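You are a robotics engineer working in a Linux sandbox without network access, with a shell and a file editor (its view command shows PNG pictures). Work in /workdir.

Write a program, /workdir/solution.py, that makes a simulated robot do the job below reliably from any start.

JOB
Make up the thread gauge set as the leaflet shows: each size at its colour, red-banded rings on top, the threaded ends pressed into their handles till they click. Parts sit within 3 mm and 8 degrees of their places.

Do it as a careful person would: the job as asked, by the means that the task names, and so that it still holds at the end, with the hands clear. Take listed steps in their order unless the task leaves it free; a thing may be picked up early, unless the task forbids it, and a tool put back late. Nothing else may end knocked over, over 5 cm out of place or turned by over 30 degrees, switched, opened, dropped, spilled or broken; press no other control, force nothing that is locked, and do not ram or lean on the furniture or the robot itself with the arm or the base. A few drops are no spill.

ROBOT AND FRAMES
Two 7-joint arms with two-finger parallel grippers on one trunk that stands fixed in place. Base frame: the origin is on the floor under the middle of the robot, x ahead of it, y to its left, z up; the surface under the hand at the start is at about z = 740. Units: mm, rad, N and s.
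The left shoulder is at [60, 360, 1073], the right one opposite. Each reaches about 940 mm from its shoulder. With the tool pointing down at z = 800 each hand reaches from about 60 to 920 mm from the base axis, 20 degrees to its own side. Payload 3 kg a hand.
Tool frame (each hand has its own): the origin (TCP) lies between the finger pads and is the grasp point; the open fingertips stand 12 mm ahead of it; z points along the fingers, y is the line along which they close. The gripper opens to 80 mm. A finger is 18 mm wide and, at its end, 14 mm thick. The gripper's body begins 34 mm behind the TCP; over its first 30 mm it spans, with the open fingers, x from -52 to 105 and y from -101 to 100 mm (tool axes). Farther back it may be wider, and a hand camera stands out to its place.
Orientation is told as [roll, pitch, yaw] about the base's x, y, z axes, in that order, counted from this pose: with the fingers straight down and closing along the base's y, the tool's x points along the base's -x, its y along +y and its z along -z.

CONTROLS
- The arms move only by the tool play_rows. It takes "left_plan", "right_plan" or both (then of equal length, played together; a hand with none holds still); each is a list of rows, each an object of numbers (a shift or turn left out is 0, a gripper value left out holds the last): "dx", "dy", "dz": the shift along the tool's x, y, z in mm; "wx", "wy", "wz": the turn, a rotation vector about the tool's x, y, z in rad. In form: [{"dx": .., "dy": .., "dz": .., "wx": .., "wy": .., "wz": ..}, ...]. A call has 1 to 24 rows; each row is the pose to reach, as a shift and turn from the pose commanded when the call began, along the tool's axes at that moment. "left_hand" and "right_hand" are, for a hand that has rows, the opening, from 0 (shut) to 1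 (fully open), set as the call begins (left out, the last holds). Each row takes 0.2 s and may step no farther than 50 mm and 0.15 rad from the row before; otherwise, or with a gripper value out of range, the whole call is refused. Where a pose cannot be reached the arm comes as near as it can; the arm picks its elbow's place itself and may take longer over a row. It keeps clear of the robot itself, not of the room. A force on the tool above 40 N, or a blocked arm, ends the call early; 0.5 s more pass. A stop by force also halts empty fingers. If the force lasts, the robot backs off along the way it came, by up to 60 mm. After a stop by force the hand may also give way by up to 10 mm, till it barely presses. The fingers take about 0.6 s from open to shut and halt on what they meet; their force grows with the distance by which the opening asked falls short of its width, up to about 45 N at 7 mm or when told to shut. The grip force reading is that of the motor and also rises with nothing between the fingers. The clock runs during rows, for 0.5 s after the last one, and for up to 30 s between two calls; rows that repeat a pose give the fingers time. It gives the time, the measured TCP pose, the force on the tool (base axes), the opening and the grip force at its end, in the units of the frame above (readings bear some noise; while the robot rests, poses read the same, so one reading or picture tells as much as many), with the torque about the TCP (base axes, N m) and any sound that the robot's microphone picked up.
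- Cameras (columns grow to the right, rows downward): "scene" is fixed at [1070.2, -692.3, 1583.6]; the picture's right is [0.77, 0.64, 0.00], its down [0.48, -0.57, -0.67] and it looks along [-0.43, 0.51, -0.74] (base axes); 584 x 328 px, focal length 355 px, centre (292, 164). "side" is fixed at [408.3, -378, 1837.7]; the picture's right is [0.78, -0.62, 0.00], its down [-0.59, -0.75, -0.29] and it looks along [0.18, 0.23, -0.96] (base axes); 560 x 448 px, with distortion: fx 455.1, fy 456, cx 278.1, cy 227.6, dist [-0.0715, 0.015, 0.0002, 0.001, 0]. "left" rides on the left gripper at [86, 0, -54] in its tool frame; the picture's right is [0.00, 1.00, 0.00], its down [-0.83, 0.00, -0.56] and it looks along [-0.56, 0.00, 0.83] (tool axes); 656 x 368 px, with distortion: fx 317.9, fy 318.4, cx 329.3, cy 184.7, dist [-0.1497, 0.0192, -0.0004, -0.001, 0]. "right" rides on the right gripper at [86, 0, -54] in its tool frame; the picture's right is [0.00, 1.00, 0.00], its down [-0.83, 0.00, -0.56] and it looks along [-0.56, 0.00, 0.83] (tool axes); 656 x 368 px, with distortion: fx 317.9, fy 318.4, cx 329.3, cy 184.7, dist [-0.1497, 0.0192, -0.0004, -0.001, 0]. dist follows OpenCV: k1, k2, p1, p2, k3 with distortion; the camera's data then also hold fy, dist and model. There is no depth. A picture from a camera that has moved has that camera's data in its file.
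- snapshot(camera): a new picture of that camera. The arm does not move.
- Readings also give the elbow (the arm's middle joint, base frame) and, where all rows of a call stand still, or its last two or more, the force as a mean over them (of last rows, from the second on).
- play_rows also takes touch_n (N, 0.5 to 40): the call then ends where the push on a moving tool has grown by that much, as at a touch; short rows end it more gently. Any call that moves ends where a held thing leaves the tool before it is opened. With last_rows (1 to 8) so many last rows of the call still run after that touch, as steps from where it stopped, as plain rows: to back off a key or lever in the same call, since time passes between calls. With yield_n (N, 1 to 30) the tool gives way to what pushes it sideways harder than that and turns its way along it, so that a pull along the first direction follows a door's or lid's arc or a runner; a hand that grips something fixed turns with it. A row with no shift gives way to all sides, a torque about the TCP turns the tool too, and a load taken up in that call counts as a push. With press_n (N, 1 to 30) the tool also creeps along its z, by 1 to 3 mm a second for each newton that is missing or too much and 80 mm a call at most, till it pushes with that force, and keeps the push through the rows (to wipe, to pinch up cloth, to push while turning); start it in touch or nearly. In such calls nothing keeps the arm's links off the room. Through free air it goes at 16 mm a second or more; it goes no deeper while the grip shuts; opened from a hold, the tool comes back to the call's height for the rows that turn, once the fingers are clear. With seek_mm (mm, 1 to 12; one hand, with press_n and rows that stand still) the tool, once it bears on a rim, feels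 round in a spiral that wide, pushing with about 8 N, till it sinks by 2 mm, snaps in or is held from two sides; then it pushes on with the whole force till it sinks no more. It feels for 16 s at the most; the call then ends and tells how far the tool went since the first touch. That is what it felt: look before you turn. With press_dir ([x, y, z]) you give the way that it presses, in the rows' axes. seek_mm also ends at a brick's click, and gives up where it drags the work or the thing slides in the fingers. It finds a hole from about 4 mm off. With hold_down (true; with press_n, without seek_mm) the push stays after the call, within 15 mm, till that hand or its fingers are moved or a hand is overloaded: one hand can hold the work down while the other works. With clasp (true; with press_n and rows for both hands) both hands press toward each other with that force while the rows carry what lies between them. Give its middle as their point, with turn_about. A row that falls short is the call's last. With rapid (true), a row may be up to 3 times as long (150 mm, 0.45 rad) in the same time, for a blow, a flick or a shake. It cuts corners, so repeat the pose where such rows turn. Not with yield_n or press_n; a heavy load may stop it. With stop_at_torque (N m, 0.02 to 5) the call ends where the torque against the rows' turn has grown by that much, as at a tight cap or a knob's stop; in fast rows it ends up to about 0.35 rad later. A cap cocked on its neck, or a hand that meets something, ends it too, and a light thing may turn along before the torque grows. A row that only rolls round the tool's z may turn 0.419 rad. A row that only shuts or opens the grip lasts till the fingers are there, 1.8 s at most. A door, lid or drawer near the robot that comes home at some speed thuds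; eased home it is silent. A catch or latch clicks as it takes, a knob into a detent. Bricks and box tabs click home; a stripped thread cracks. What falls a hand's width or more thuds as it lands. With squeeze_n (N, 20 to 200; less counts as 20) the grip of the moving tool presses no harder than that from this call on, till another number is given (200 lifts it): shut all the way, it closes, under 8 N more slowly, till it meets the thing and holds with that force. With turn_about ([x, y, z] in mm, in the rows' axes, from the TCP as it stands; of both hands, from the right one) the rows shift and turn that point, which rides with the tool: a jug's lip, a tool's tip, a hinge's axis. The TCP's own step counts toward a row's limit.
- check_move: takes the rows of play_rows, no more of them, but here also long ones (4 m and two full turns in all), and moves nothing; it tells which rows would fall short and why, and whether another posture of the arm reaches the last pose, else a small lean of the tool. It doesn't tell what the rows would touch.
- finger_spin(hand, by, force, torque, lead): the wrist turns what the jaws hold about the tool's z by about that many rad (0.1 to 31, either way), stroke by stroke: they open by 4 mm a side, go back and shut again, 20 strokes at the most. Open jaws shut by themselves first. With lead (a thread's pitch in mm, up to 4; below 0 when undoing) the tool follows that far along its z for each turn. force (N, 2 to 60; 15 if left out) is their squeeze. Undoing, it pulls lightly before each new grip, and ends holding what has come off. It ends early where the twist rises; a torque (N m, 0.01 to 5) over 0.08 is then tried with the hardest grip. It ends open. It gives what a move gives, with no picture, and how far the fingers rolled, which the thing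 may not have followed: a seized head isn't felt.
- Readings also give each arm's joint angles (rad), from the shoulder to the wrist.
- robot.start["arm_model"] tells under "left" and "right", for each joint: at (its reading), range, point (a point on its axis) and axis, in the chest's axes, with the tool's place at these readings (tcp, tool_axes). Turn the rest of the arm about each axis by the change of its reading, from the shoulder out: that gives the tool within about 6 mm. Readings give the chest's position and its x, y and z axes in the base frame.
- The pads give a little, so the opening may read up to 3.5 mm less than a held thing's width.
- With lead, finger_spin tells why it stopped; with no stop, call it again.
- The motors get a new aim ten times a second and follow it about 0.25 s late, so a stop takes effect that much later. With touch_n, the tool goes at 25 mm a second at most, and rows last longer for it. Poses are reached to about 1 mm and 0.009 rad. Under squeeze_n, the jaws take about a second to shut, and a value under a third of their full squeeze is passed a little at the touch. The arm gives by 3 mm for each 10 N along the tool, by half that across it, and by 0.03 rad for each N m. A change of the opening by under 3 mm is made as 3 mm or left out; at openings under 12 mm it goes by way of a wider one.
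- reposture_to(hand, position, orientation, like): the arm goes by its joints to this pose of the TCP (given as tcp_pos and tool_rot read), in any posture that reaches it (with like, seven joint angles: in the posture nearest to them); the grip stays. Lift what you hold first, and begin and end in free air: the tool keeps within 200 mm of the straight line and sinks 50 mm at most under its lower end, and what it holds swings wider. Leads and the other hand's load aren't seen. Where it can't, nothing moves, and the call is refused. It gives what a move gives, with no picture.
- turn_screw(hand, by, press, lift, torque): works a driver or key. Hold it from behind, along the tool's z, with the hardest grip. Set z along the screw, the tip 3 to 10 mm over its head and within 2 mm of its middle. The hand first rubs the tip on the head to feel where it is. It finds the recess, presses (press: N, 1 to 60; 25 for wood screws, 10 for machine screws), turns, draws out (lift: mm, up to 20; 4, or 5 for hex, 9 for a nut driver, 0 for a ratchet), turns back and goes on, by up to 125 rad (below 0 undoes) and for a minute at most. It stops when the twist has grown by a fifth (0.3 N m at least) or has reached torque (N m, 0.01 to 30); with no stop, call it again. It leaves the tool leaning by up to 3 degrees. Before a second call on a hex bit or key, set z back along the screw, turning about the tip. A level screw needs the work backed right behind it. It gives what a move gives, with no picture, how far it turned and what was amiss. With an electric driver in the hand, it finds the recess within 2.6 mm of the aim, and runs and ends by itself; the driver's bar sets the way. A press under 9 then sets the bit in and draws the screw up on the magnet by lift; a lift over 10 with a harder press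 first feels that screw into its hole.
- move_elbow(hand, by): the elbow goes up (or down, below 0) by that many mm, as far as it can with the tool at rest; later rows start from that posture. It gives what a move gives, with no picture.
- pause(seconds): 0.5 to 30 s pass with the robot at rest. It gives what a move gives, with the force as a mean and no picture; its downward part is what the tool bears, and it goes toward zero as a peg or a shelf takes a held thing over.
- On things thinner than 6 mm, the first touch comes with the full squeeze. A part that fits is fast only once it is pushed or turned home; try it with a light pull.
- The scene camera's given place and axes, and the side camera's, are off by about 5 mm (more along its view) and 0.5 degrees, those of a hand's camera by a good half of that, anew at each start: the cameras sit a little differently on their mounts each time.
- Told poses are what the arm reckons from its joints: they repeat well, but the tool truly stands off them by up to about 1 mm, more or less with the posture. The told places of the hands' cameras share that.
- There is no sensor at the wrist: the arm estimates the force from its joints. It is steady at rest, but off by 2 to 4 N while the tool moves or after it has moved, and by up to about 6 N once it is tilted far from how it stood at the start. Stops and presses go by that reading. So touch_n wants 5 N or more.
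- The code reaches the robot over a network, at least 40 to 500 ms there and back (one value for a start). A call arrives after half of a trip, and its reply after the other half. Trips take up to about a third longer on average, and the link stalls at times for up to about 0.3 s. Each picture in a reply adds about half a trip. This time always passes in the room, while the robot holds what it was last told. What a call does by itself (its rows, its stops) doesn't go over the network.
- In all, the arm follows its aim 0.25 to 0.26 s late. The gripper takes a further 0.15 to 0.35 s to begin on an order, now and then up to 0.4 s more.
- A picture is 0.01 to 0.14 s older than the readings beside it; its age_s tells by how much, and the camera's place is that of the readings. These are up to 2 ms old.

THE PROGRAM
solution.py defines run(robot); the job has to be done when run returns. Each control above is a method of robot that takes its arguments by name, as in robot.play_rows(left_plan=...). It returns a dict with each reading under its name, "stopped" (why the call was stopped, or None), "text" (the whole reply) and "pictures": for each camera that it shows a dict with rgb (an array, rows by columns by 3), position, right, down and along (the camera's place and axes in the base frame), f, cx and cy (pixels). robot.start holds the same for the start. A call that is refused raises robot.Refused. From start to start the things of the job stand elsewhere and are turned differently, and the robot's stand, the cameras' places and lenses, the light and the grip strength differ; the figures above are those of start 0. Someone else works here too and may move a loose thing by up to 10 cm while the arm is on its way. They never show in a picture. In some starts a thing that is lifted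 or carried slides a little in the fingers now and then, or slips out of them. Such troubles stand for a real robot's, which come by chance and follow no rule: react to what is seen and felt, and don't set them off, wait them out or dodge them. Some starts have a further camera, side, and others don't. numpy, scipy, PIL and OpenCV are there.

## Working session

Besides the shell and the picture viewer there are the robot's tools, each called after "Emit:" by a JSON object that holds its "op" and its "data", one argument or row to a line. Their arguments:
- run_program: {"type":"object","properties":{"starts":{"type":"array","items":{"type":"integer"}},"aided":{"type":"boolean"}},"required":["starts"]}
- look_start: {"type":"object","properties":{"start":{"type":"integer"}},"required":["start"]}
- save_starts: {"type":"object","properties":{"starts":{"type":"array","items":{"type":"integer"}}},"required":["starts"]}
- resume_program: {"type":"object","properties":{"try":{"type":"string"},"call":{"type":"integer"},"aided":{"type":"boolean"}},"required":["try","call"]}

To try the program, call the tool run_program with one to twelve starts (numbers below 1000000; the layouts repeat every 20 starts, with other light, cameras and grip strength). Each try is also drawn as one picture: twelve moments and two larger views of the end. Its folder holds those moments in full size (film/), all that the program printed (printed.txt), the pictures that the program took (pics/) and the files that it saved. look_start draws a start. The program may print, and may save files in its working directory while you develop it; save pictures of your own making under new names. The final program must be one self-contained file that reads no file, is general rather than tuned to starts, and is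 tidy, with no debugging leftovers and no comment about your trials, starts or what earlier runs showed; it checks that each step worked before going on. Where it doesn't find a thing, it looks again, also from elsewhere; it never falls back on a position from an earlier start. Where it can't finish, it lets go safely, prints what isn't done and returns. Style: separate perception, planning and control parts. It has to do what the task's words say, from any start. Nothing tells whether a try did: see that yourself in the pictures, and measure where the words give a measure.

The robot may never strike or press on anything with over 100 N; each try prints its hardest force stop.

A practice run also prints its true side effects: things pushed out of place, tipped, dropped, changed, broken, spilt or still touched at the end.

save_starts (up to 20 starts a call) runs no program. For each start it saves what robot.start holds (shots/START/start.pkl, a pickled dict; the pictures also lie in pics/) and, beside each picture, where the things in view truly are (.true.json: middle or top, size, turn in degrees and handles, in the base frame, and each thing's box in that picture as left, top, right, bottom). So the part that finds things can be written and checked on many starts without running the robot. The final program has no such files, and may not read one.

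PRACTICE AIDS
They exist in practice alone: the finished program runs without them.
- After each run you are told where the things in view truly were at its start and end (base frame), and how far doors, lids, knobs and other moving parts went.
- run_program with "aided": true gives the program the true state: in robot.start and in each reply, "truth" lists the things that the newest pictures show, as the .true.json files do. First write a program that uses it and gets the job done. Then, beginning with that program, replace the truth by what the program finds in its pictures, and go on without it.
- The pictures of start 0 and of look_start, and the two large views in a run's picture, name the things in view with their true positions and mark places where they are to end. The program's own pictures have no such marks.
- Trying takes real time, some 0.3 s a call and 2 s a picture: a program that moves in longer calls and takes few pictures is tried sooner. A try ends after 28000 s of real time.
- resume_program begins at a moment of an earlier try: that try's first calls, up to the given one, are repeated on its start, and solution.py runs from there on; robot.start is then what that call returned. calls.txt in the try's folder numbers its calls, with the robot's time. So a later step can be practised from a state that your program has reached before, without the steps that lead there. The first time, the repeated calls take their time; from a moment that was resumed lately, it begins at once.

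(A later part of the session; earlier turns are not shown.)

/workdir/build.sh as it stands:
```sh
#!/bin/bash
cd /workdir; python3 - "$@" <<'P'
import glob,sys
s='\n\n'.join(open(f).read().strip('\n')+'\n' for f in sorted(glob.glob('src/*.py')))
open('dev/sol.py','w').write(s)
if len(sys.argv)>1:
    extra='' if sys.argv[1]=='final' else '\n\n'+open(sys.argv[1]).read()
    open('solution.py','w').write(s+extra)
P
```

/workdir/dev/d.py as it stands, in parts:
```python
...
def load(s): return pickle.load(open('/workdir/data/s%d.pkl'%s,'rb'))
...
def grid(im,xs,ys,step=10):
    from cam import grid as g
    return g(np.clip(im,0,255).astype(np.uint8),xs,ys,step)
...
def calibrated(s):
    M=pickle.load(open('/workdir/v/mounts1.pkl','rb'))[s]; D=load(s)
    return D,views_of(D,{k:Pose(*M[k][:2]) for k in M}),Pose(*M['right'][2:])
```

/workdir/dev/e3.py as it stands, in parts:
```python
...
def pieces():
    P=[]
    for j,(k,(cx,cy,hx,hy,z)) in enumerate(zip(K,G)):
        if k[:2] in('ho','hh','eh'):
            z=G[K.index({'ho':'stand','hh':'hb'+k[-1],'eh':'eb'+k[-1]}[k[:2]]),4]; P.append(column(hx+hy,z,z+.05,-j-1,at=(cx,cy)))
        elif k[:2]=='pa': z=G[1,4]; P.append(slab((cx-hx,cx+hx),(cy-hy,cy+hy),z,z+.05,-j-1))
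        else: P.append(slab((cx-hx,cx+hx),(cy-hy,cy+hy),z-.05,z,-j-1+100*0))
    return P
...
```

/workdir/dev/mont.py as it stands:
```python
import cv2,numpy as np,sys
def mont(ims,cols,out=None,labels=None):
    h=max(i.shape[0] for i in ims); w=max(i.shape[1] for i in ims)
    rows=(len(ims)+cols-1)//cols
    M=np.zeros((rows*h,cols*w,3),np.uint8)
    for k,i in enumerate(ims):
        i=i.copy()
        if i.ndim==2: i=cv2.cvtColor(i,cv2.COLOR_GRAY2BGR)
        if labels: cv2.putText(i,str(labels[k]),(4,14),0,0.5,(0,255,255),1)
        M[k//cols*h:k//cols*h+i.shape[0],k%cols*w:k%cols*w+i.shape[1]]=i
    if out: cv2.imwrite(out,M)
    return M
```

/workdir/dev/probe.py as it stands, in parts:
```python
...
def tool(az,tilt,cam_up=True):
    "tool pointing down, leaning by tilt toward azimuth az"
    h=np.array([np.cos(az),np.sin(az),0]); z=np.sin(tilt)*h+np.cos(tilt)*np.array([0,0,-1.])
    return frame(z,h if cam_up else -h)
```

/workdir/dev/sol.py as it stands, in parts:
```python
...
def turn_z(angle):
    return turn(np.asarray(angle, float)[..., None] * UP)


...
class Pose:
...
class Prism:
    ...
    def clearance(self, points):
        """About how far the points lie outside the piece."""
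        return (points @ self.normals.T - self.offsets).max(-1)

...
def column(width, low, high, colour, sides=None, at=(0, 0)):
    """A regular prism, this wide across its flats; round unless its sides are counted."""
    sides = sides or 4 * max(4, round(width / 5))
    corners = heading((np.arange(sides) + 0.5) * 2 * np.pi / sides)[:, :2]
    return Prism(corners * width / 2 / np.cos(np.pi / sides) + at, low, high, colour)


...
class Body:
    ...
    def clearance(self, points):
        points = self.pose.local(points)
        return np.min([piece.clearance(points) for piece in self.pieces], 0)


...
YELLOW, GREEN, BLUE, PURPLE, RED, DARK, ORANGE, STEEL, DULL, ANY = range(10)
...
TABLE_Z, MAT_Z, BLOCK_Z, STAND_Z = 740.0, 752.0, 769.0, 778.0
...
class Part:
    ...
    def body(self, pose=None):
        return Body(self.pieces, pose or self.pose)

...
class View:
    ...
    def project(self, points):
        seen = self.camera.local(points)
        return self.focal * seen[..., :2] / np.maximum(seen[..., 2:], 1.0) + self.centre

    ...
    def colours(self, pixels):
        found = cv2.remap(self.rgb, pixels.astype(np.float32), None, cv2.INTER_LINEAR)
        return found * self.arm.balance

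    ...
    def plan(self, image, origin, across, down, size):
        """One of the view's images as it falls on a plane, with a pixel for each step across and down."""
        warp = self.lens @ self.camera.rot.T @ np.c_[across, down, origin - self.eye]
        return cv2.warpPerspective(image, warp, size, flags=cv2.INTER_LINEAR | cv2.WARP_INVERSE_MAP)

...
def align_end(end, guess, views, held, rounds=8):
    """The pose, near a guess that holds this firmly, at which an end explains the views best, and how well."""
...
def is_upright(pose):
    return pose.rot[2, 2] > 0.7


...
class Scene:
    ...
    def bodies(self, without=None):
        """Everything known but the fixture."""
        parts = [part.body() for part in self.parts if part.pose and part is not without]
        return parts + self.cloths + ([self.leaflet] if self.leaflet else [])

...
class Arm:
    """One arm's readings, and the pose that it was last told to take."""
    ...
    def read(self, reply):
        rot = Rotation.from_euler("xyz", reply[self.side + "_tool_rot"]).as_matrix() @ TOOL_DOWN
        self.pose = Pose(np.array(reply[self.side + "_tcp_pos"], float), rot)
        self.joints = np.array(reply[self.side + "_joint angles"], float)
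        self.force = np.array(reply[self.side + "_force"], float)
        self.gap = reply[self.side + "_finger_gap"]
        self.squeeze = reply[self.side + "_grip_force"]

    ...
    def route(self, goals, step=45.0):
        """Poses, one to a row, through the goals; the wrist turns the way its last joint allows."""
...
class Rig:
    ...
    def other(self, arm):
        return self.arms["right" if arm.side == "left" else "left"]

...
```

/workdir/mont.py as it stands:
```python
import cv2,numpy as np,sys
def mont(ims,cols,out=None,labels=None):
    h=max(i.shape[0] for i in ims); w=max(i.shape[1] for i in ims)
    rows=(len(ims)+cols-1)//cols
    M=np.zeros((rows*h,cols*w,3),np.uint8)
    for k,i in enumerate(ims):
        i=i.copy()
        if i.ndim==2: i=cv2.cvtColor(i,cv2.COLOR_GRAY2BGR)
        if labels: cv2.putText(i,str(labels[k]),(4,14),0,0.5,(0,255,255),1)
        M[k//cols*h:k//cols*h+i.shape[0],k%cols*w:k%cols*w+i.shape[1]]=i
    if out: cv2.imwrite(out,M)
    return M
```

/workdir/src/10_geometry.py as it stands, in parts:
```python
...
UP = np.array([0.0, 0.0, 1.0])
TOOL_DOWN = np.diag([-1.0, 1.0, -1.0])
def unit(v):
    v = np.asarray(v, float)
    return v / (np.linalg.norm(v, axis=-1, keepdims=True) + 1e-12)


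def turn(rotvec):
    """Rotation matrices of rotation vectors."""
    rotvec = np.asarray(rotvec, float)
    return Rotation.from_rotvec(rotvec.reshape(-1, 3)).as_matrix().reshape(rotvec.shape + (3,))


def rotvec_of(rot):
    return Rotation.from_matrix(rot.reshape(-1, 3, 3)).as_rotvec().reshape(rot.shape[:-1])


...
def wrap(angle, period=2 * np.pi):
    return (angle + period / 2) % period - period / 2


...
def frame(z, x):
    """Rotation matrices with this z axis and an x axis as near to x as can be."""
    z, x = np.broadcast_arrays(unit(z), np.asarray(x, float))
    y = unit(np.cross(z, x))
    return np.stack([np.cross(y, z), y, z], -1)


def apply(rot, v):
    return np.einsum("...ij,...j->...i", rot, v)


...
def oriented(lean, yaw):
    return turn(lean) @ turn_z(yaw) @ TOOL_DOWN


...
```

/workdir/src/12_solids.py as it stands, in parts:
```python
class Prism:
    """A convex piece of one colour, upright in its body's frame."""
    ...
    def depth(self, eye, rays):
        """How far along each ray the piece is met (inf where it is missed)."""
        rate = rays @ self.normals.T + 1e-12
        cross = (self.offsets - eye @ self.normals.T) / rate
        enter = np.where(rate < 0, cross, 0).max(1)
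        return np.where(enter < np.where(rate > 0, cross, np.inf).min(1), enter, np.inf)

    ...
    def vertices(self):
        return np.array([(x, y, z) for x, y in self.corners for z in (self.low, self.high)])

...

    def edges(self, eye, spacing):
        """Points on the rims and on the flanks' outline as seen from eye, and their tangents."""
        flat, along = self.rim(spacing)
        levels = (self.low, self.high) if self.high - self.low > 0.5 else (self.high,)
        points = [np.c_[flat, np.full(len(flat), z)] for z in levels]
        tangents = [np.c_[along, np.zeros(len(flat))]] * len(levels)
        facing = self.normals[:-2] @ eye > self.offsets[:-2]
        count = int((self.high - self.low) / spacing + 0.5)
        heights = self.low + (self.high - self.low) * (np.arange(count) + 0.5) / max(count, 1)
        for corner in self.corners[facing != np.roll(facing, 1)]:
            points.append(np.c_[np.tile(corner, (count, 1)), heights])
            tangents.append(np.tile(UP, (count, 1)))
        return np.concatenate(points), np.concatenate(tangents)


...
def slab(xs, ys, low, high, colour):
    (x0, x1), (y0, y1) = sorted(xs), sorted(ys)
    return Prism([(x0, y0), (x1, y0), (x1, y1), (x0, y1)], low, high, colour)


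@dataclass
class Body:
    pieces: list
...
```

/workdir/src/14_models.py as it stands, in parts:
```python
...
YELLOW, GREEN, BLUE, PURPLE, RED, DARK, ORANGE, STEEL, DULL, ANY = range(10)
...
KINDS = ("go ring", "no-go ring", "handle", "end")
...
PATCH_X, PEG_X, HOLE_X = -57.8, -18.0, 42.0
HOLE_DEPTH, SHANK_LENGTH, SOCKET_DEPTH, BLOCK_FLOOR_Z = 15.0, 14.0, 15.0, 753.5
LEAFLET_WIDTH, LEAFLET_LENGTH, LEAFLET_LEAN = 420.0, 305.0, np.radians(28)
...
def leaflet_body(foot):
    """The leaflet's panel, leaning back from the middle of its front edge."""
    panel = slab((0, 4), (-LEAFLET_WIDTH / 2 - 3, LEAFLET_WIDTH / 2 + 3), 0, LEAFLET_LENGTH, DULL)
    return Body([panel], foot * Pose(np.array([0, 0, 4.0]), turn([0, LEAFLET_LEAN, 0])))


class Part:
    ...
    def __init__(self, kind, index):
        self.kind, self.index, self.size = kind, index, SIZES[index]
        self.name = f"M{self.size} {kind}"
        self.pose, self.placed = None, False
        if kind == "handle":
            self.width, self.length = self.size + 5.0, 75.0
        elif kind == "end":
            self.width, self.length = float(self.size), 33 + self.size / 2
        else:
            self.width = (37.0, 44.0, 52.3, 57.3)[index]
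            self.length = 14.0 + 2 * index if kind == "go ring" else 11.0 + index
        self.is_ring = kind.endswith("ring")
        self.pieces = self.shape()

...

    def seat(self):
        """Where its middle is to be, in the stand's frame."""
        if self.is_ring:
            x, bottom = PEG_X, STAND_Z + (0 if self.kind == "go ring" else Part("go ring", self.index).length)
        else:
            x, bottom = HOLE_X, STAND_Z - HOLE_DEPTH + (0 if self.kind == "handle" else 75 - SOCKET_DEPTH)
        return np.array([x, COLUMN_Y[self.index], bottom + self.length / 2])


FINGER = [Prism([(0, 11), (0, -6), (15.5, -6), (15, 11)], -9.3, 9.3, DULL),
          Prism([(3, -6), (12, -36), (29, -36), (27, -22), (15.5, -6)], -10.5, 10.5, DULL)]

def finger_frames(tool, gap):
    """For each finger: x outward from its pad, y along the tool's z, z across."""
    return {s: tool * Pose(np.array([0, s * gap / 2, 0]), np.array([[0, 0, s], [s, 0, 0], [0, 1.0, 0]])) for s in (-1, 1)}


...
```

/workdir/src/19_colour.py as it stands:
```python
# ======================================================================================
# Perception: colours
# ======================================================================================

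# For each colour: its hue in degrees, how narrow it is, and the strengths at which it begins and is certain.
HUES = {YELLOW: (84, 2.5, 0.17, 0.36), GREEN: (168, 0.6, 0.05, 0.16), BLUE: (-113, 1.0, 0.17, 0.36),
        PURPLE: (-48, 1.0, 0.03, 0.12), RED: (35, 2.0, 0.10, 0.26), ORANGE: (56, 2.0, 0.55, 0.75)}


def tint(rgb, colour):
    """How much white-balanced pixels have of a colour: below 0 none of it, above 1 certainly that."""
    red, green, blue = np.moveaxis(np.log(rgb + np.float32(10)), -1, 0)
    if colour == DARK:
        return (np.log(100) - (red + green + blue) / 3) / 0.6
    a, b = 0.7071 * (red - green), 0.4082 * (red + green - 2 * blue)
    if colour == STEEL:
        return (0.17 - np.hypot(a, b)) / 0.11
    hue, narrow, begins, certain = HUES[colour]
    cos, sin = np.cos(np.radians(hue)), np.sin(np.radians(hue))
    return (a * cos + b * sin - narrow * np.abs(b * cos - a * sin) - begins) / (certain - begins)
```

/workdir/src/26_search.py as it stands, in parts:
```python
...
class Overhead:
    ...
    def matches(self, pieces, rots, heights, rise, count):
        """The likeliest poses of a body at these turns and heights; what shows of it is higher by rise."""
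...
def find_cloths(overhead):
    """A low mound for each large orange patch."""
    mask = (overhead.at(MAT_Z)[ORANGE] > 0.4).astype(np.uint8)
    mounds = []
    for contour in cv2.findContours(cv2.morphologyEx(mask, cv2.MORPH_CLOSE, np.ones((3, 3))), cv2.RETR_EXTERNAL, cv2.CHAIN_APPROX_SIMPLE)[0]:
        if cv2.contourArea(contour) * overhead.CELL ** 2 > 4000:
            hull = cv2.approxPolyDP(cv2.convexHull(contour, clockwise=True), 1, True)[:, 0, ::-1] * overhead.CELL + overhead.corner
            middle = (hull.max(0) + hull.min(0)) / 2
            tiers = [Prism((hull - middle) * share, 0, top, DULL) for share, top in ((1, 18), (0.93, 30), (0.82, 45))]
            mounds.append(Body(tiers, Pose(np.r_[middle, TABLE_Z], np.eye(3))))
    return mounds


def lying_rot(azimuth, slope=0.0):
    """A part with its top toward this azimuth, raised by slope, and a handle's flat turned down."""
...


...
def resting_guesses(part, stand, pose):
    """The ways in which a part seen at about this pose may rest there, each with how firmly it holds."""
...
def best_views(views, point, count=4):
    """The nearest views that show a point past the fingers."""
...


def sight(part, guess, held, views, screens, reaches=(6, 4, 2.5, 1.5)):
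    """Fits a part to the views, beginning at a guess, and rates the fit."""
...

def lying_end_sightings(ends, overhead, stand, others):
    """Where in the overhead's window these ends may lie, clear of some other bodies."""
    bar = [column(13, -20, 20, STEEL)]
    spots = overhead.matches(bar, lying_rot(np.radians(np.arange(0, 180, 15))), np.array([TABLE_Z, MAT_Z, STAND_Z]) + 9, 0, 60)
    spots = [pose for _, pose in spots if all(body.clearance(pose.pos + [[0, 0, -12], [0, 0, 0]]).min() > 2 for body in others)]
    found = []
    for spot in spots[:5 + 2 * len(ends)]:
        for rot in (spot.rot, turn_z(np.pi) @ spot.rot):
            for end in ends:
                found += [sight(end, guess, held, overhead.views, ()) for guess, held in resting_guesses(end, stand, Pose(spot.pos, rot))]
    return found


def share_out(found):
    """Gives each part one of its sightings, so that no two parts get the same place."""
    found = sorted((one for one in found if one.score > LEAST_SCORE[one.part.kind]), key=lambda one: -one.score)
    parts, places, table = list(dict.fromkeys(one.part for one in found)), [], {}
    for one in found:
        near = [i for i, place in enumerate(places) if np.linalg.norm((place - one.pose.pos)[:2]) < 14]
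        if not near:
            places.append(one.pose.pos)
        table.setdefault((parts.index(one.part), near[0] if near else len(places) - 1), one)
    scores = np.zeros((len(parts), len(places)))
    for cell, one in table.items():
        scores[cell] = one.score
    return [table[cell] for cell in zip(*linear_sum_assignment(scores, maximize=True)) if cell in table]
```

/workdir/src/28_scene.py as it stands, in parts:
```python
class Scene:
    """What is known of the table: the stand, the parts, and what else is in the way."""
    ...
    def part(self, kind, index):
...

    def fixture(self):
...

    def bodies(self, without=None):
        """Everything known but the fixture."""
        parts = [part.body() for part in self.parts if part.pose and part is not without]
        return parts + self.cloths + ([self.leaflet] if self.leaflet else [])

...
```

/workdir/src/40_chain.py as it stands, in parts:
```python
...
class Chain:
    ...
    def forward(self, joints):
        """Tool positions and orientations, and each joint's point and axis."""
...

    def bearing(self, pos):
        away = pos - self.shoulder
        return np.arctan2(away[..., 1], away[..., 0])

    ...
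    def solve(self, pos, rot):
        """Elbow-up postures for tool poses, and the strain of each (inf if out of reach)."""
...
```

View /workdir/v/a.png

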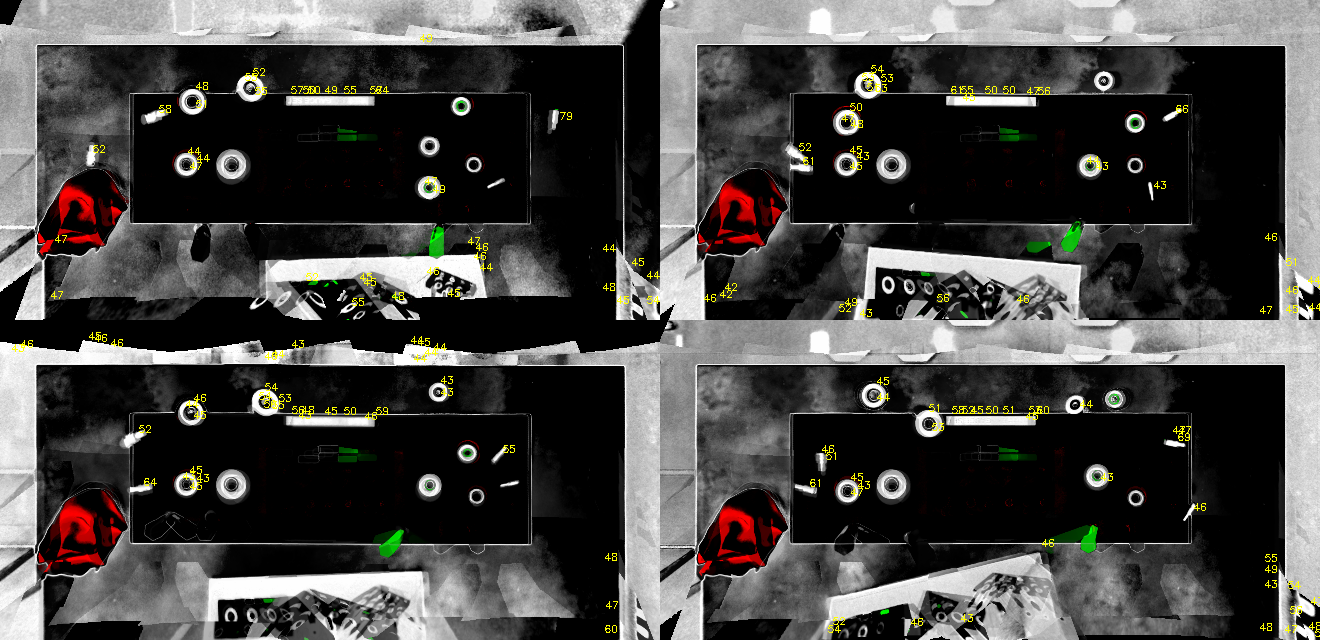

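```bash
cd /workdir && python3 - <<'E'
s=open('src/26_search.py').read()
a=s.index('def lying_end_sightings'); b=s.index('def share_out')
s=s[:a]+'''def lying_end_sightings(ends, overhead, stand, others):
    """Where in the overhead's window these ends may lie, clear of some other bodies."""
    rots, heights = lying_rot(np.radians(np.arange(0, 180, 15))), np.array([TABLE_Z, MAT_Z, STAND_Z]) + 9
    spots = [pose for _, pose in overhead.matches([column(10, -20, 20, STEEL)], rots, heights, 0, 250)]
    rough = []
    for spot in spots:
        if all(body.clearance(spot.pos + [[0, 0, -12], [0, 0, 0]]).min() > 2 for body in others):
            views = best_views(overhead.views, spot.pos, 1)
            fits = [align_end(end, guess, views, held, 3) for end in ends[::2] for rot in (spot.rot, turn_z(np.pi) @ spot.rot)
                    for guess, held in resting_guesses(end, stand, Pose(spot.pos, rot))[:1]]
            rough.append(max(fits, key=lambda fit: fit[1]))
    found = []
    for pose, _ in sorted(rough, key=lambda fit: -fit[1])[:4 + len(ends)]:
        for rot in (pose.rot, turn_z(np.pi) @ pose.rot):
            found += [sight(end, guess, held, overhead.views, ()) for end in ends
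                      for guess, held in resting_guesses(end, stand, Pose(pose.pos, rot))]
    return found


'''+s[b:]
s=s.replace("cv2.morphologyEx(mask, cv2.MORPH_CLOSE, np.ones((3, 3)))","cv2.morphologyEx(mask, cv2.MORPH_OPEN, np.ones((3, 3)))")
open('src/26_search.py','w').write(s)
E
python3 - <<'E'
import sys; sys.path.insert(0,'/workdir/dev')
from d import *
for s in (0,2,5,7,13,17):
    D,V,stand=calibrated(s); v=[v for v in V if v.tag=='over' and v.side=='right'][0]
    for nm,c,h in (('cloth',(110,-505,765),45),('mat',(0,200,752),60),('stand',(10,0,778),40)):
        P=stand.pos+c+np.mgrid[-h:h:3,-h:h:3,0:1].reshape(3,-1).T
        r,g,b=np.log(v.colours(v.project(P)[None])[0]+10).T; a,b=.7071*(r-g),.4082*(r+g-2*b)
        print(s,nm,np.percentile(np.degrees(np.arctan2(b,a)),[10,50,90]).round(),np.percentile(np.hypot(a,b),[10,50,90]),end=' | ')
    print()
E
```

```text
0 cloth [52. 59. 69.] [0.38 0.81 1.13] | 0 mat [63. 68. 76.] [0.03 0.31 0.38] | 0 stand [59. 62. 64.] [0.23 0.28 0.35] | 
2 cloth [52. 59. 68.] [0.46 0.76 1.06] | 2 mat [66. 67. 72.] [0.19 0.32 0.41] | 2 stand [61. 64. 66.] [0.3  0.34 0.39] | 
5 cloth [55. 62. 69.] [0.5  0.82 1.07] | 5 mat [67. 72. 76.] [0.24 0.39 0.55] | 5 stand [64. 67. 69.] [0.35 0.4  0.46] | 
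7 cloth [55. 61. 69.] [0.49 0.79 1.04] | 7 mat [68. 74. 76.] [0.23 0.39 0.49] | 7 stand [64. 67. 69.] [0.3  0.34 0.4 ] | 
13 cloth [54. 61. 70.] [0.47 0.85 1.16] | 13 mat [67. 69. 73.] [0.21 0.34 0.44] | 13 stand [63. 65. 67.] [0.3  0.35 0.4 ] | 
17 cloth [53. 61. 69.] [0.45 0.74 1.08] | 17 mat [67. 69. 72.] [0.17 0.3  0.35] | 17 stand [61. 63. 66.] [0.23 0.27 0.31] | 
```

```bash
cd /workdir && sed -i 's/ORANGE: (56, 2.0, 0.55, 0.75)/ORANGE: (58, 0.6, 0.42, 0.68)/' src/19_colour.py && sed -i 's/\[ORANGE\] > 0.4)/[ORANGE] > 0.3)/' src/26_search.py && ./build.sh && (python3 dev/e17.py 0 1 2 3 4 5 6 7 8 9 > v/o0.txt 2>&1 & python3 dev/e17.py 10 11 12 13 14 15 16 17 18 19 > v/o1.txt 2>&1; wait; cat v/o0.txt v/o1.txt | sed 's/array//g; s/np.float64//g')
```

```text
0 [ 1. -4.  1.] 1.7 20.1 (([209.,  89.]), (1.6)) [([ 108., -500.])] []
1 [-3. -3. -0.] 1.7 26.6 (([220.,  -2.]), (1.2)) [([ 108., -499.])] ['M16 end 0.63 [ 1.  -2.8  0. ] t90/90']
2 [-1.  4.  0.] 1.6 22.6 (([206., -18.]), (-5.3)) [([ 104., -495.])] []
3 [-4.  3. -0.] 1.7 23.1 (([208.,  47.]), (9.0)) [([ 105., -495.])] []
4 [ 0. -0. -1.] 1.4 20.9 (([207.,  44.]), (5.8)) [([ 104., -495.])] []
5 [-1.  6. -2.] 1.5 20.9 (([195.,  63.]), (-12.1)) [([ 103., -495.])] ['M20 end 0.70 [-166.5    3.5    0. ] t90/90', 'M24 end 0.60 [166.6  -5.1   0. ] t90/90']
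6 [ 0.  1. -1.] 1.5 24.0 (([195.,  20.]), (-2.5)) [([ 105., -497.])] []
7 [ 3. -4.  0.] 1.8 23.0 (([203., -29.]), (2.2)) [([ 104., -496.])] ['M16 handle MISSING', 'M20 handle 0.38 [-0.8 -0.4  0.6] t0/0']
8 [-4. -2.  0.] 1.5 19.1 (([200.,  -6.]), (8.5)) [([ 104., -495.])] []
9 [-3. -1.  1.] 1.4 19.0 (([205.,  81.]), (0.3)) [([ 104., -496.])] []
10 [-4.  3.  1.] 1.8 24.7 (([211., -29.]), (14.2)) [([ 105., -496.])] []
11 [-2. -1. -0.] 1.7 23.9 (([208.,  57.]), (-1.8)) [([ 108., -502.])] []
12 [-3.  1.  1.] 1.7 24.4 (([211., -71.]), (0.5)) [([ 105., -496.])] ['M20 handle 0.65 [-0.4 -2.5  2.7] t83/90']
13 [ 2. -2. -1.] 1.6 22.6 (([ 203., -112.]), (13.7)) [([ 104., -496.])] []
14 [ 1.  4. -0.] 1.5 19.7 (([203.,  -7.]), (3.4)) [([ 105., -495.])] []
15 [-2.  3. -1.] 1.5 22.1 (([202., 101.]), (8.2)) [([ 105., -496.])] []
16 [0. 0. 1.] 1.5 22.9 (([205., -25.]), (2.3)) [([ 104., -496.])] ['M20 go ring 0.67 [-1.4  0.  -3.7] t1/13']
17 [-3. -0.  1.] 1.5 24.0 (([195., -28.]), (1.9)) [([ 107., -500.])] []
18 [-2.  1.  1.] 1.6 21.3 (([219., -66.]), (-2.2)) [([ 108., -502.])] []
19 [ 1.  1. -1.] 1.6 22.2 (([207., -91.]), (-0.5)) [([ 104., -496.])] ['M16 handle 0.57 [1.1 4.1 4.3] t83/90']
```

```bash
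cd /workdir && python3 - <<'E'
s=open('src/10_geometry.py').read()
a=s.index('@dataclass\nclass Pose')
s=s[:a]+'''@dataclass(eq=False)
class Pose:
    """A position and an orientation, or arrays of them."""

    pos: np.ndarray
    rot: np.ndarray

    def world(self, points):
        return np.asarray(points, float) @ self.rot.T + self.pos

    def local(self, points):
        return (np.asarray(points, float) - self.pos) @ self.rot

    def shifted(self, shift):
        return Pose(self.pos + shift, self.rot)

    def __mul__(self, other):
        return Pose(self.pos + apply(self.rot, other.pos), self.rot @ other.rot)

    def __getitem__(self, index):
        return Pose(self.pos[index], self.rot[index])

    def inverse(self):
        return Pose(-self.pos @ self.rot, self.rot.T)


def stacked(poses):
    return Pose(np.array([pose.pos for pose in poses]), np.array([pose.rot for pose in poses]))


def combinations(*choices):
    """Arrays that together run through all combinations of the choices."""
    return [grid.ravel() for grid in np.meshgrid(*choices, indexing="ij")]


def tilt_of(pose):
    return np.arccos(np.clip(pose.rot[..., 2, 2], -1, 1))
'''
open('src/10_geometry.py','w').write(s)
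s=open('src/12_solids.py').read()
s=s.replace('''    def edges(self, eye''','''    def skin(self, spacing):
        """Points all over the piece's faces."""
        rim = np.r_[self.corners, self.rim(spacing)[0]]
        heights = np.linspace(self.low, self.high, int(np.ceil((self.high - self.low) / spacing)) + 1)
        flat = np.transpose(combinations(*map(np.arange, self.corners.min(0) + spacing / 2, self.corners.max(0), [spacing] * 2)))
        flat = flat[(flat @ self.normals[:-2, :2].T < self.offsets[:-2]).all(1)]
        layers = [(rim, z) for z in heights] + [(flat, self.low), (flat, self.high)]
        return np.concatenate([np.c_[points, np.full(len(points), z)] for points, z in layers])

    def edges(self, eye''')
open('src/12_solids.py','w').write(s)
s=open('src/14_models.py').read()
s=s.replace('''

def finger_frames''','''
PALM = [slab((-22, 22), (-101, 101), -56, -34, DULL), slab((-33, 33), (-101, 101), -100, -56, DULL),
        slab((-52, -20), (-16, 16), -76, -42, DULL), slab((70, 105), (-16, 16), -80, -45, DULL),
        slab((20, 105), (-16, 16), -105, -62, DULL), column(100, -115, -100, DULL),
        column(180, -160, -115, DULL, 12), column(140, -270, -160, DULL, 8)]
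CAMERA = Pose(np.array([86.0, 0, -54]), frame([-0.56, 0, 0.83], [0, 1, 0]))


def fingertip_drop(tilt):
    """How far below the TCP the fingers reach when the tool is tilted about their closing line."""
    return 11.5 * np.cos(tilt) + 9.3 * np.abs(np.sin(tilt)) + 0.6


def finger_frames''')
s=s.replace("Prism([(0, 11), (0, -6), (15.5, -6), (15, 11)], -9.3, 9.3, DULL)","Prism([(0, 11.5), (0, -6), (15.5, -6), (15, 11.5)], -9.3, 9.3, DULL)")
open('src/14_models.py','w').write(s)
E
cat > src/42_terrain.py <<'E'
# ======================================================================================
# Planning: clearance
# ======================================================================================

def outer_points(pieces, spacings):
    points = np.concatenate([piece.skin(spacing) for piece, spacing in zip(pieces, spacings)])
    return points[Body(pieces, ORIGIN).clearance(points) > -0.1]


ORIGIN = Pose(np.zeros(3), np.eye(3))
FINGER_POINTS = outer_points(FINGER, (3.5, 7))
PALM_POINTS = outer_points(PALM, (9, 16, 9, 9, 14, 30, 24, 40))
PALM_POINTS = PALM_POINTS[np.argsort(-PALM_POINTS[:, 2])]


def finger_points(gap):
    return np.concatenate([pose.world(FINGER_POINTS) for pose in finger_frames(ORIGIN, gap).values()])


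class Terrain:
    """The height of the topmost thing over each mm of the table, widened by various margins."""

    HALF = np.array([480, 760])
    MARGINS = np.array([0, 1, 2, 3, 5, 8, 12])
    FINGER_COSTS = np.array([np.inf, 14, 5, 1.8, 0.7, 0.2, 0, 0])
    PALM_COSTS = np.array([np.inf, np.inf, np.inf, np.inf, 3, 1.2, 0.4, 0])

    def __init__(self, scene, without=None, extra=()):
        self.corner = scene.stand.pos[:2].round() - self.HALF
        heights = np.full(2 * self.HALF, TABLE_Z, np.float32)
        for body in [scene.fixture(), *scene.bodies(without), *extra]:
            for piece in body.pieces:
                if piece.high - piece.low > 1:
                    self.raise_over(heights, piece, body.pose)
        self.maps = [heights]
        for margin in self.MARGINS[1:]:
            disc = np.hypot(*np.mgrid[-margin:margin + 1, -margin:margin + 1]) <= margin + 0.3
            self.maps.append(cv2.dilate(heights, disc.astype(np.uint8)))

    def raise_over(self, heights, piece, pose):
        corners = pose.world(piece.vertices())[:, :2] - self.corner
        (x0, y0), (x1, y1) = np.clip([corners.min(0), corners.max(0) + 2], 0, heights.shape).astype(int)
        is_floor = np.ptp(piece.corners, axis=0).min() > 100 and piece.high in (MAT_Z, STAND_Z)
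        eyes = np.c_[np.transpose(combinations(np.arange(x0, x1), np.arange(y0, y1))) + self.corner, np.full((x1 - x0) * (y1 - y0), 2e3)]
        tops = 2e3 - piece.depth(pose.local(eyes), -UP[None] @ pose.rot) + (-pose.pos[2] if is_floor else 1.5)
        heights[x0:x1, y0:y1] = np.maximum(heights[x0:x1, y0:y1], tops.reshape(x1 - x0, y1 - y0))

    def cells(self, points):
        x, y = np.moveaxis(np.clip(points[..., :2] - self.corner + 0.5, 0, 2 * self.HALF - 1).astype(np.int32), -1, 0)
        return x * 2 * self.HALF[1] + y

    def room(self, tools, points, headroom=0.0):
        """For each tool pose, at how many of the margins all these points of the tool are clear."""
        counts = np.zeros(len(tools.pos), int)
        for first in range(0, len(counts), 200):
            batch = tools[first:first + 200]
            places = (points @ batch.rot.transpose(0, 2, 1) + batch.pos[:, None]).astype(np.float32)
            cells, heights = self.cells(places), places[..., 2] - headroom
            for heightmap in self.maps:
                counts[first:first + 200] += (heights > heightmap.ravel()[cells]).all(1)
        return counts

    def finger_cost(self, tools, gaps):
        costs = np.zeros(len(tools.pos))
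        for gap in np.unique(gaps):
            chosen = np.broadcast_to(gaps == gap, costs.shape)
            costs[chosen] = self.FINGER_COSTS[self.room(tools[chosen], finger_points(gap))]
        return costs

    def palm_cost(self, tools):
        return self.PALM_COSTS[self.room(tools, PALM_POINTS, 4)]

    def is_open(self, tools, gap, load=np.zeros((0, 3))):
        """Whether the hand, with these points of a load, is well clear at each tool pose."""
        return self.room(tools, np.r_[PALM_POINTS, finger_points(gap), load], 12) == len(self.MARGINS)
E
cat > src/44_grasps.py <<'E'
# ======================================================================================
# Planning: grasps
# ======================================================================================

@dataclass
class Grasps:
    """Tool poses in a part's frame, the part's width between the pads, and how poor each grip is."""

    tools: Pose
    widths: np.ndarray
    costs: np.ndarray

    def __getitem__(self, index):
        return Grasps(self.tools[index], self.widths[index], self.costs[index])

    def __add__(self, other):
        tools = Pose(np.r_[self.tools.pos, other.tools.pos], np.r_[self.tools.rot, other.tools.rot])
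        return Grasps(tools, np.r_[self.widths, other.widths], np.r_[self.costs, other.costs])


def across_axis(spins, pitches):
    """Tool orientations that close across a part's axis; at no pitch the tool comes from its top."""
    return turn_z(spins) @ turn(pitches[:, None] * [0, 1, 0]) @ TOOL_DOWN


def width_across(part, rots):
    if part.kind != "handle":
        return np.full(len(rots), part.width)
    return np.round(2 * (part.pieces[2].corners @ rots[:, :2, 1].T).max(0), 1)


def upright_grasps(part):
    top = part.length / 2
    if part.is_ring:
        spins, pitches, lifts = combinations(np.radians(np.arange(0, 360, 15)), np.radians([0, -12, 12, -24, 24]), [1.5, 3.5])
        heights = fingertip_drop(pitches) + lifts - top
        costs = 2 * np.abs(pitches) + (lifts - 1.5) * 6 / part.length
    else:
        step = 30 if part.kind == "handle" else 15
        spins, pitches, depths = combinations(np.radians(np.arange(0, 360, step)), np.radians([0, -15, 15, -30, 30, -45, 45]), [9, 3])
        heights, costs = top - depths, 1.5 * np.abs(pitches) + 0.1 * (9 - depths)
    rots = across_axis(spins, pitches)
    widths = width_across(part, rots)
    return Grasps(Pose(heights[:, None] * UP, rots), widths, costs + 3 * (widths > part.width + 1))


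def seated_low(part, up, rots, spots, lifts, widths):
    """Grasps of a lying part at these spots on its axis, with the fingertips lifted this far off its floor."""
    tilts = np.arccos(np.clip(-rots[:, :, 2] @ up, -1, 1))
    rises = np.maximum(fingertip_drop(tilts) + lifts - part.width / 2, 0)
    bites = 9.4 * np.cos(tilts) + 9 * np.sin(tilts) - rises
    contacts = np.minimum(18, np.maximum(bites, 0.1) * 2 / np.sin(2 * np.clip(tilts, 0.05, 1.5)))
    costs = 10 / contacts + 1.5 / np.maximum(bites - 1, 0.1) + 0.25 * (lifts < 1)
    grasps = Grasps(Pose(spots[:, None] * UP + rises[:, None] * up, rots), widths, costs)
    return grasps[(bites > 1.5) & ((rises > 0) | (lifts == lifts.max()))]


def lying_grasps(part, pose):
    """Grasps across the thick part of a lying part, at all slants."""
    up = pose.rot[2]
    best, others = (9, (4, 14, -1, 19)) if part.kind == "end" else (20, (28, 10, 0, -9))
    flips, pitches, spots, lifts = combinations([0, 1], np.radians([38, 45, 52, 60, 68, 75, 82, 90, 105, 120, 135]),
                                                (best, *others), [0.4, 1.5, 4.0])
    rots = across_axis(np.arctan2(up[1], up[0]) + np.pi * flips, pitches * (1 - 2 * flips))
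    grasps = seated_low(part, up, rots, spots, lifts, width_across(part, rots))
    grasps.costs += 0.004 * (grasps.tools.pos[:, 2] - best) ** 2 * (2 if part.kind == "end" else 0.5)
    return grasps


def makeshift_grasps(part, pose):
    """Grasps that only do to shift a lying end: by its shank, or from tip to tip."""
    up = unit(pose.rot[2] * [1, 1, 0])
    flips, pitches, spots, lifts = combinations([0, 1], np.radians([60, 90, 120]), np.array([2, -2]) - part.length / 2, [0.4, 1.5])
    rots = across_axis(np.arctan2(up[1], up[0]) + np.pi * flips, pitches * (1 - 2 * flips))
    grasps = seated_low(part, up, rots, spots, lifts, np.full(len(rots), 0.56 * part.size))
    flips, tilts, lifts = combinations([-1, 1], np.radians([0, -20, 20]), [0.4, 1.5])
    rots = turn(tilts[:, None] * UP) @ frame(-up, flips[:, None] * np.cross(UP, up))
    grasps += seated_low(part, up, rots, np.zeros(len(rots)), lifts, np.full(len(rots), part.length))
    grasps.costs += 1.5
    return grasps


def grasps_of(part, pose):
    if is_upright(pose):
        return upright_grasps(part)
    return lying_grasps(part, pose) + makeshift_grasps(part, pose) if part.kind == "end" else lying_grasps(part, pose)
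E
cat > src/46_planner.py <<'E'
# ======================================================================================
# Planning: moving a part, looking, and getting there
# ======================================================================================

@dataclass
class Transfer:
    """One pick and put: the tool's pose in the part's frame, and where the part goes."""

    arm: object
    grasp: Pose
    width: float
    opening: float
    target: Pose
    to_seat: bool
    cost: float


RELEASE_PLAY = 3.5


def reach_cost(arm, terrain, tools):
    """The strain and the palm's want of room at each tool pose; inf where the arm doesn't get there."""
    costs = terrain.palm_cost(tools)
    free = np.flatnonzero(np.isfinite(costs))
    if len(free):
        joints, strain = arm.chain.solve(tools.pos[free], tools.rot[free])
        forearm = arm.chain.forearm(joints)
        clear = (forearm[..., 2] - 90 > terrain.maps[-1].ravel()[terrain.cells(forearm)]).all(1)
        costs[free] += np.where(clear, strain, np.inf) + 0.5 * tilt_of(Pose(0, -tools.rot[free])) ** 2
    return costs


class Mover:
    """Plans how one part is taken from where it is, to its seat or else to where it can be taken better."""

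    GOOD_ENOUGH, DETOUR = 5.0, 3.0

    def __init__(self, scene, part):
        self.scene, self.part = scene, part
        self.seat = scene.seat_of(part)
        self.others, self.now = Terrain(scene, part), Terrain(scene)
        self.done = Terrain(scene, part, [part.body(self.seat)])
        self.grasps = grasps_of(part, part.pose)
        self.grasps, self.openings = self.with_finger_room(self.grasps)

    def with_finger_room(self, grasps):
        """The grasps for which the fingers fit in, and how wide they open for each."""
        tools = self.part.pose * grasps.tools
        openings = np.minimum(grasps.widths + 2 * np.array([[8.5], [5.5], [3.5], [2.4]]), 80)
        costs = np.array([self.now.finger_cost(tools, gaps) for gaps in openings])
        closing = self.others.finger_cost(tools, grasps.widths)
        grasps = Grasps(grasps.tools, grasps.widths, grasps.costs + np.maximum(costs.min(0), closing) + self.part.distrust(grasps.tools))
        fits = np.isfinite(grasps.costs)
        return grasps[fits], openings[costs.argmin(0), np.arange(len(fits))][fits]

    def put_costs(self, arm, grasps, targets, terrain):
        """For each grasp and each target, the cost of putting the part there."""
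        which, where = combinations(np.arange(len(grasps.costs)), np.arange(len(targets.pos)))
        tools = targets[where] * grasps.tools[which]
        costs = terrain.finger_cost(tools, grasps.widths[which] + 2 * RELEASE_PLAY)
        free = np.isfinite(costs)
        costs[free] += reach_cost(arm, terrain, tools[free])
        return costs.reshape(len(grasps.costs), len(targets.pos))

    def seatings(self, arm, grasps):
        """The part's poses at its seat, and for each grasp the cost of each."""
        spins = np.radians(np.arange(0, 360, 15))
        targets = self.seat * Pose(np.zeros((len(spins), 3)), turn_z(spins))
        askew = (self.part.kind == "handle") * (np.abs(wrap(spins, np.pi / 3)) > 0.01)
        return targets, self.put_costs(arm, grasps, targets, self.done) + 1.5 * askew

    def can_seat(self, grasps):
        """Which grasps hold the part squarely and from above its middle."""
        return (np.abs(grasps.tools.rot[:, 2, 1]) < 0.1) & (grasps.tools.rot[:, 2, 2] < -0.1) & (grasps.widths > 0.9 * self.part.width)

    def picks(self, arm, among, count):
        costs = self.grasps.costs[among] + reach_cost(arm, self.now, self.part.pose * self.grasps.tools[among])
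        costs += 0.8 * (arm.chain.sign * self.scene.stand.local(self.part.pose.pos)[1] < 0)
        order = np.argsort(costs)[:count]
        order = order[np.isfinite(costs[order])]
        return among[order], costs[order]

    def transfers(self, arm, chosen, targets, costs, to_seat):
        """The cheapest few of a table of costs, by grasp and target."""
        turns = np.linalg.norm(rotvec_of(targets.rot @ self.part.pose.rot.T), axis=1)
        costs = costs + 0.05 * turns
        cells = zip(*np.unravel_index(np.argsort(costs, axis=None)[:40], costs.shape))
        return [Transfer(arm, self.grasps.tools[chosen[i]], self.grasps.widths[chosen[i]], self.openings[chosen[i]],
                         targets[j], to_seat, costs[i, j]) for i, j in cells if np.isfinite(costs[i, j])]

    def direct(self, arm):
        chosen, costs = self.picks(arm, np.flatnonzero(self.can_seat(self.grasps)), 30 if is_upright(self.part.pose) else 80)
        targets, puts = self.seatings(arm, self.grasps[chosen])
        return self.transfers(arm, chosen, targets, costs[:, None] + puts, True)

    def rests(self):
        """Poses in which the part may be set down, on the most open spots."""
        upright = is_upright(self.part.pose)
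        azimuths = np.radians(np.arange(0, 360, 30))
        rots = turn_z(azimuths) if upright else lying_rot(azimuths)
        height = (self.part.length if upright else self.part.width) / 2
        return stacked([Pose(spot + height * UP, rot) for spot in open_spots(self.others, self.scene.stand) for rot in rots])

    def onward_costs(self, arm, rests):
        """For each resting pose, the cost of taking the part on from there to its seat."""
        grasps = grasps_of(self.part, rests[0])
        grasps = grasps[self.can_seat(grasps)]
        grasps = grasps[np.argsort(grasps.costs)[:90]]
        costs = grasps.costs + self.seatings(arm, grasps)[1].min(1)
        best = np.argsort(costs)[:24]
        return (costs[best, None] + self.put_costs(arm, grasps[best], rests, self.others)).min(0)

    def aside(self, arm, rests, onward):
        chosen, costs = self.picks(arm, np.arange(len(self.openings)), 20)
        puts = self.put_costs(arm, self.grasps[chosen], rests, self.others)
        away = np.linalg.norm(rests.pos - self.part.pose.pos, axis=1) / 500
        return self.transfers(arm, chosen, rests, 0.5 * (costs[:, None] + puts) + onward + away + self.DETOUR, False)

    def plans(self, arms, to_seat=True):
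        """Ways to move the part, best first; to its seat only if that is asked for."""
        side = self.scene.stand.local(self.part.pose.pos)[1]
        arms, found = sorted(arms, key=lambda arm: -arm.chain.sign * side), []
        for arm in arms if to_seat else ():
            found += self.direct(arm)
            if any(plan.cost < self.GOOD_ENOUGH for plan in found):
                return sorted(found, key=lambda plan: plan.cost)
        rests = self.rests()
        onward = np.min([self.onward_costs(arm, rests) for arm in arms], 0) if to_seat else 0.0
        found += [plan for arm in arms for plan in self.aside(arm, rests, onward)]
        return sorted(found, key=lambda plan: plan.cost)


def open_spots(terrain, stand):
    """On either side of the stand, the point of the mat and the point of the table that are farthest from all else."""
    heights, spots = terrain.maps[0][::4, ::4], []
    cells = np.dstack([*(4 * np.indices(heights.shape) + terrain.corner[:, None, None]), heights])
    x, y, _ = np.moveaxis(stand.local(cells), -1, 0)
    for side in (-1, 1):
        usable = (x > -205) & (x < 130) & (side * y > 0) & (side * y < 540)
        rooms = [4 * ndimage.distance_transform_edt(usable & (heights == floor)) for floor in (MAT_Z, TABLE_Z)]
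        room = rooms[0] if rooms[0].max() > 50 else np.maximum(*rooms)
        spots.append(cells.reshape(-1, 3)[room.argmax()])
    return spots


def viewpoints(arm, terrain, point, distance, pitch=0.3, yaw=0.0):
    """Tool poses, best first, from which the hand's camera is aimed at a point."""
    pitches, yaws, farther = combinations(pitch + np.array([0, -0.15, 0.15, -0.3, -0.5]), yaw + np.array([0, -0.6, 0.6, -1.2, 1.2]), [0, 40, 100])
    rots = turn_z(yaws) @ oriented(pitches[:, None] * [0, 1, 0], np.zeros(len(yaws)))
    tools = Pose(point - apply(rots, CAMERA.pos + (distance + farther[:, None]) * CAMERA.rot[:, 2]), rots)
    costs = reach_cost(arm, terrain, tools) + 2.5 * np.abs(pitches - pitch) + 0.8 * np.abs(yaws - yaw) + farther / 50
    costs[~terrain.is_open(tools, 80)] = np.inf
    return [tools[i] for i in np.argsort(costs) if np.isfinite(costs[i])]


def flight(arm, terrain, start, goal, gap, load):
    """Waypoints from start to goal: straight up, across at the least height that is clear, and straight down."""
    ups, downs = combinations(*[np.array([0, 20, 45, 75, 110, 160, 220, 300])] * 2)
    for i in np.argsort(ups + downs + 0.3 * np.abs(start.pos[2] + ups - goal.pos[2] - downs)):
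        first, last = start.shifted(ups[i] * UP), goal.shifted(downs[i] * UP)
        if terrain.is_open(stacked([first, last]), gap, load).all():
            if terrain.is_open(stacked(arm.route([first, last], 14, start)[-1:0:-1] or [last]), gap, load)[:None].all():
                return [first, last, goal]
    return None
E
python3 - <<'E'
s=open('/workdir/src/40_chain.py').read()
s=s.replace('''    def bearing(self''','''    def forearm(self, joints):
        """Points from the wrist to the elbow."""
        points = self.forward(joints)[2]
        return np.linspace(points[:, 5], points[:, 3], 6, axis=1)

    def bearing(self''')
open('/workdir/src/40_chain.py','w').write(s)
s=open('/workdir/src/28_scene.py').read()
s=s.replace('''    def bodies(self''','''    def seat_of(self, part):
        """The pose in which the hand is to leave a part: a handle's flats along the row, an end not yet pressed home."""
        if part.kind == "end":
            handle = self.part("handle", part.index)
            if handle.placed:
                return Pose(np.r_[handle.pose.world(handle.length / 2 * UP)[:2], part.seat()[2] + UNPRESSED], self.stand.rot)
        return Pose(self.stand.world(part.seat()) * [1, 1, 0] + part.seat()[2] * UP, self.stand.rot @ turn_z(np.pi / 2))

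    def bodies(self''')
open('/workdir/src/28_scene.py','w').write(s)
s=open('/workdir/src/14_models.py').read()
s=s.replace("HOLE_DEPTH, SHANK_LENGTH, SOCKET_DEPTH, BLOCK_FLOOR_Z = 15.0, 14.0, 15.0, 753.5","HOLE_DEPTH, SHANK_LENGTH, SOCKET_DEPTH, UNPRESSED, BLOCK_FLOOR_Z = 15.0, 14.0, 15.0, 4.5, 753.5")
s=s.replace('''        self.pose, self.placed = None, False
''','''        self.pose, self.placed = None, False
        self.failed_grasps = []
''')
s=s.replace('''    def seat(self):''','''    def distrust(self, tools):
        """A cost for tool poses, in the part's frame, that are like grasps which have failed."""
        costs = np.zeros(len(tools.pos))
        for failed in self.failed_grasps:
            apart = np.linalg.norm(rotvec_of(tools.rot @ failed.rot.T), axis=1) / 0.3 + np.linalg.norm(tools.pos - failed.pos, axis=1) / 12
            costs += 3 * np.exp(-apart ** 2)
        return costs

    def seat(self):''')
open('/workdir/src/14_models.py','w').write(s)
E
./build.sh; cat > dev/e19.py <<'E'
import sys,time; sys.path.insert(0,'dev')
from d import *
cv2.setNumThreads(1)
def scene_of(s):
    Z=pickle.load(open('v/scene%d.pkl'%s,'rb')); S=Scene(); S.stand=Pose(**Z['stand']); S.leaflet=Body(leaflet_body(ORIGIN).pieces,Pose(**Z['leaflet']))
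    S.cloths=[Body([Prism(*q) for q in p],Pose(**o)) for p,o in Z['cloths']]
    D=load(s)
    for p,z in zip(S.parts,Z['parts']): p.pose=z and Pose(**z)
    if s==7: S.part('handle',1).pose=Pose(np.array(D['truth']['green plug gauge handle']['centre']),np.eye(3))
    if s==5:
        a,b=S.part('end',2),S.part('end',3); a.pose,b.pose=b.pose.shifted([0,0,-2]),a.pose.shifted([0,0,2])
    return S,[Arm(D['start'],x) for x in('left','right')]
def pitch(g): return np.degrees(np.arctan2(g.rot[2,0],-g.rot[2,2]))
if __name__=='__main__':
  for s in map(int,sys.argv[1:]):
    S,A=scene_of(s); out=[]; t=time.time()
    for kind in KINDS:
        for p in sorted([p for p in S.parts if p.kind==kind],key=lambda p:is_upright(p.pose)):
            for k in range(3):
                P=Mover(S,p).plans(A)
                if not P: out.append(p.name+' NONE'); p.pose=S.seat_of(p); break
                b=P[0]; tool=b.target*b.grasp
                if b.cost>2.5 or not b.to_seat or not is_upright(p.pose): out.append('%s%d%s %s%.1f b%d o%.0f h%d'%(kind[0].upper(),p.size,'' if b.to_seat else '>',b.arm.side[0],b.cost,pitch(b.grasp),(b.opening-b.width)/2,b.grasp.pos[2])+(' a%d'%np.degrees(np.arctan2(tool.rot[1,2],tool.rot[0,2])) if b.to_seat else ' w%d'%b.width))
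                p.pose=b.target
                if b.to_seat: break
            p.placed=True
    print(s,round(time.time()-t),' | '.join(out),flush=True)
E
(timeout 550 python3 dev/e19.py 0 2 4 > v/o0.txt 2>&1 & timeout 550 python3 dev/e19.py 1 3 16 > v/o1.txt 2>&1; wait; cat v/o0.txt v/o1.txt)
```

```text
0 24 E12> l8.0 b89 o8 h-1 w12 | E12 l3.6 b82 o8 h9 a-105 | E16 l3.1 b75 o8 h9 a29 | E20> r6.4 b-89 o8 h9 w20 | E20 r2.6 b-45 o8 h9 a134 | E24 r4.6 b75 o2 h4 a119
2 26 E12 l3.9 b82 o6 h14 a-120 | E16 l4.2 b75 o6 h4 a14 | E20> r7.3 b180 o8 h0 w43 | E20 r2.6 b-52 o8 h9 a149 | E24> r6.6 b180 o8 h0 w45 | E24 r2.3 b-45 o8 h9 a179
4 25 M20 handle NONE | H24> r6.2 b-105 o8 h9 w33 | H24 r2.2 b-52 o8 h20 a149 | E12> l8.4 b-89 o8 h-17 w6 | E12 l3.7 b-82 o8 h9 a-90 | E16 l3.9 b82 o8 h14 a14 | E20 r3.2 b75 o8 h9 a-15 | E24 r2.4 b-38 o8 h9 a179
1 23 G16 l3.0 b-12 o4 h7 a0 | H24> r6.2 b-105 o8 h20 w33 | H24 r3.7 b75 o8 h28 a89 | E12 l4.4 b82 o8 h4 a-135 | M16 end NONE | M20 end NONE | E24 r2.6 b-45 o8 h9 a-165
3 26 M16 handle NONE | E12> l8.2 b89 o8 h-21 w6 | E12 l3.6 b82 o8 h9 a-120 | E16> l7.6 b-89 o4 h-1 w16 | E16 l3.0 b-45 o8 h9 a179 | E20 r4.9 b82 o8 h19 a-15
16 23 H16> l6.5 b-82 o9 h11 w24 | H16 l2.9 b68 o9 h20 a-90 | E12 l3.6 b82 o8 h9 a-120 | E16 l4.4 b82 o8 h19 a14 | E20 r2.6 b-68 o8 h9 a134 | E24 r2.3 b-52 o8 h9 a149
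```

```bash
cd /workdir && cat > dev/e20.py <<'E'
import sys,time; sys.path.insert(0,'dev')
from e19 import *
ims=[]
for a in sys.argv[1:]:
    s,k,i=a.split(','); s=int(s); S,A=scene_of(s); p=S.part({'e':'end','h':'handle'}[k],int(i)); T=Terrain(S)
    c=(p.pose.pos[:2]-T.corner).astype(int); h=T.maps[0][c[0]-60:c[0]+60,c[1]-60:c[1]+60]
    ims.append(cv2.resize(cv2.applyColorMap(np.clip((h-738)*5,0,255).astype(np.uint8),cv2.COLORMAP_TURBO),None,fx=3,fy=3,interpolation=0))
    D,V,stand=calibrated(s); v=best_views([v for v in V if v.tag!='calib'],p.pose.pos,1)[0]
    ims.append(v.plan(v.rgb,p.pose.pos-[60,60,0],np.array([0,1/3,0]),np.array([1/3,0,0]),(360,360))[...,::-1])
mont(ims,4,'v/a.png')
E
python3 dev/e20.py 4,h,2 1,e,1 1,e,2 3,h,1
```

```text
(no output)
```

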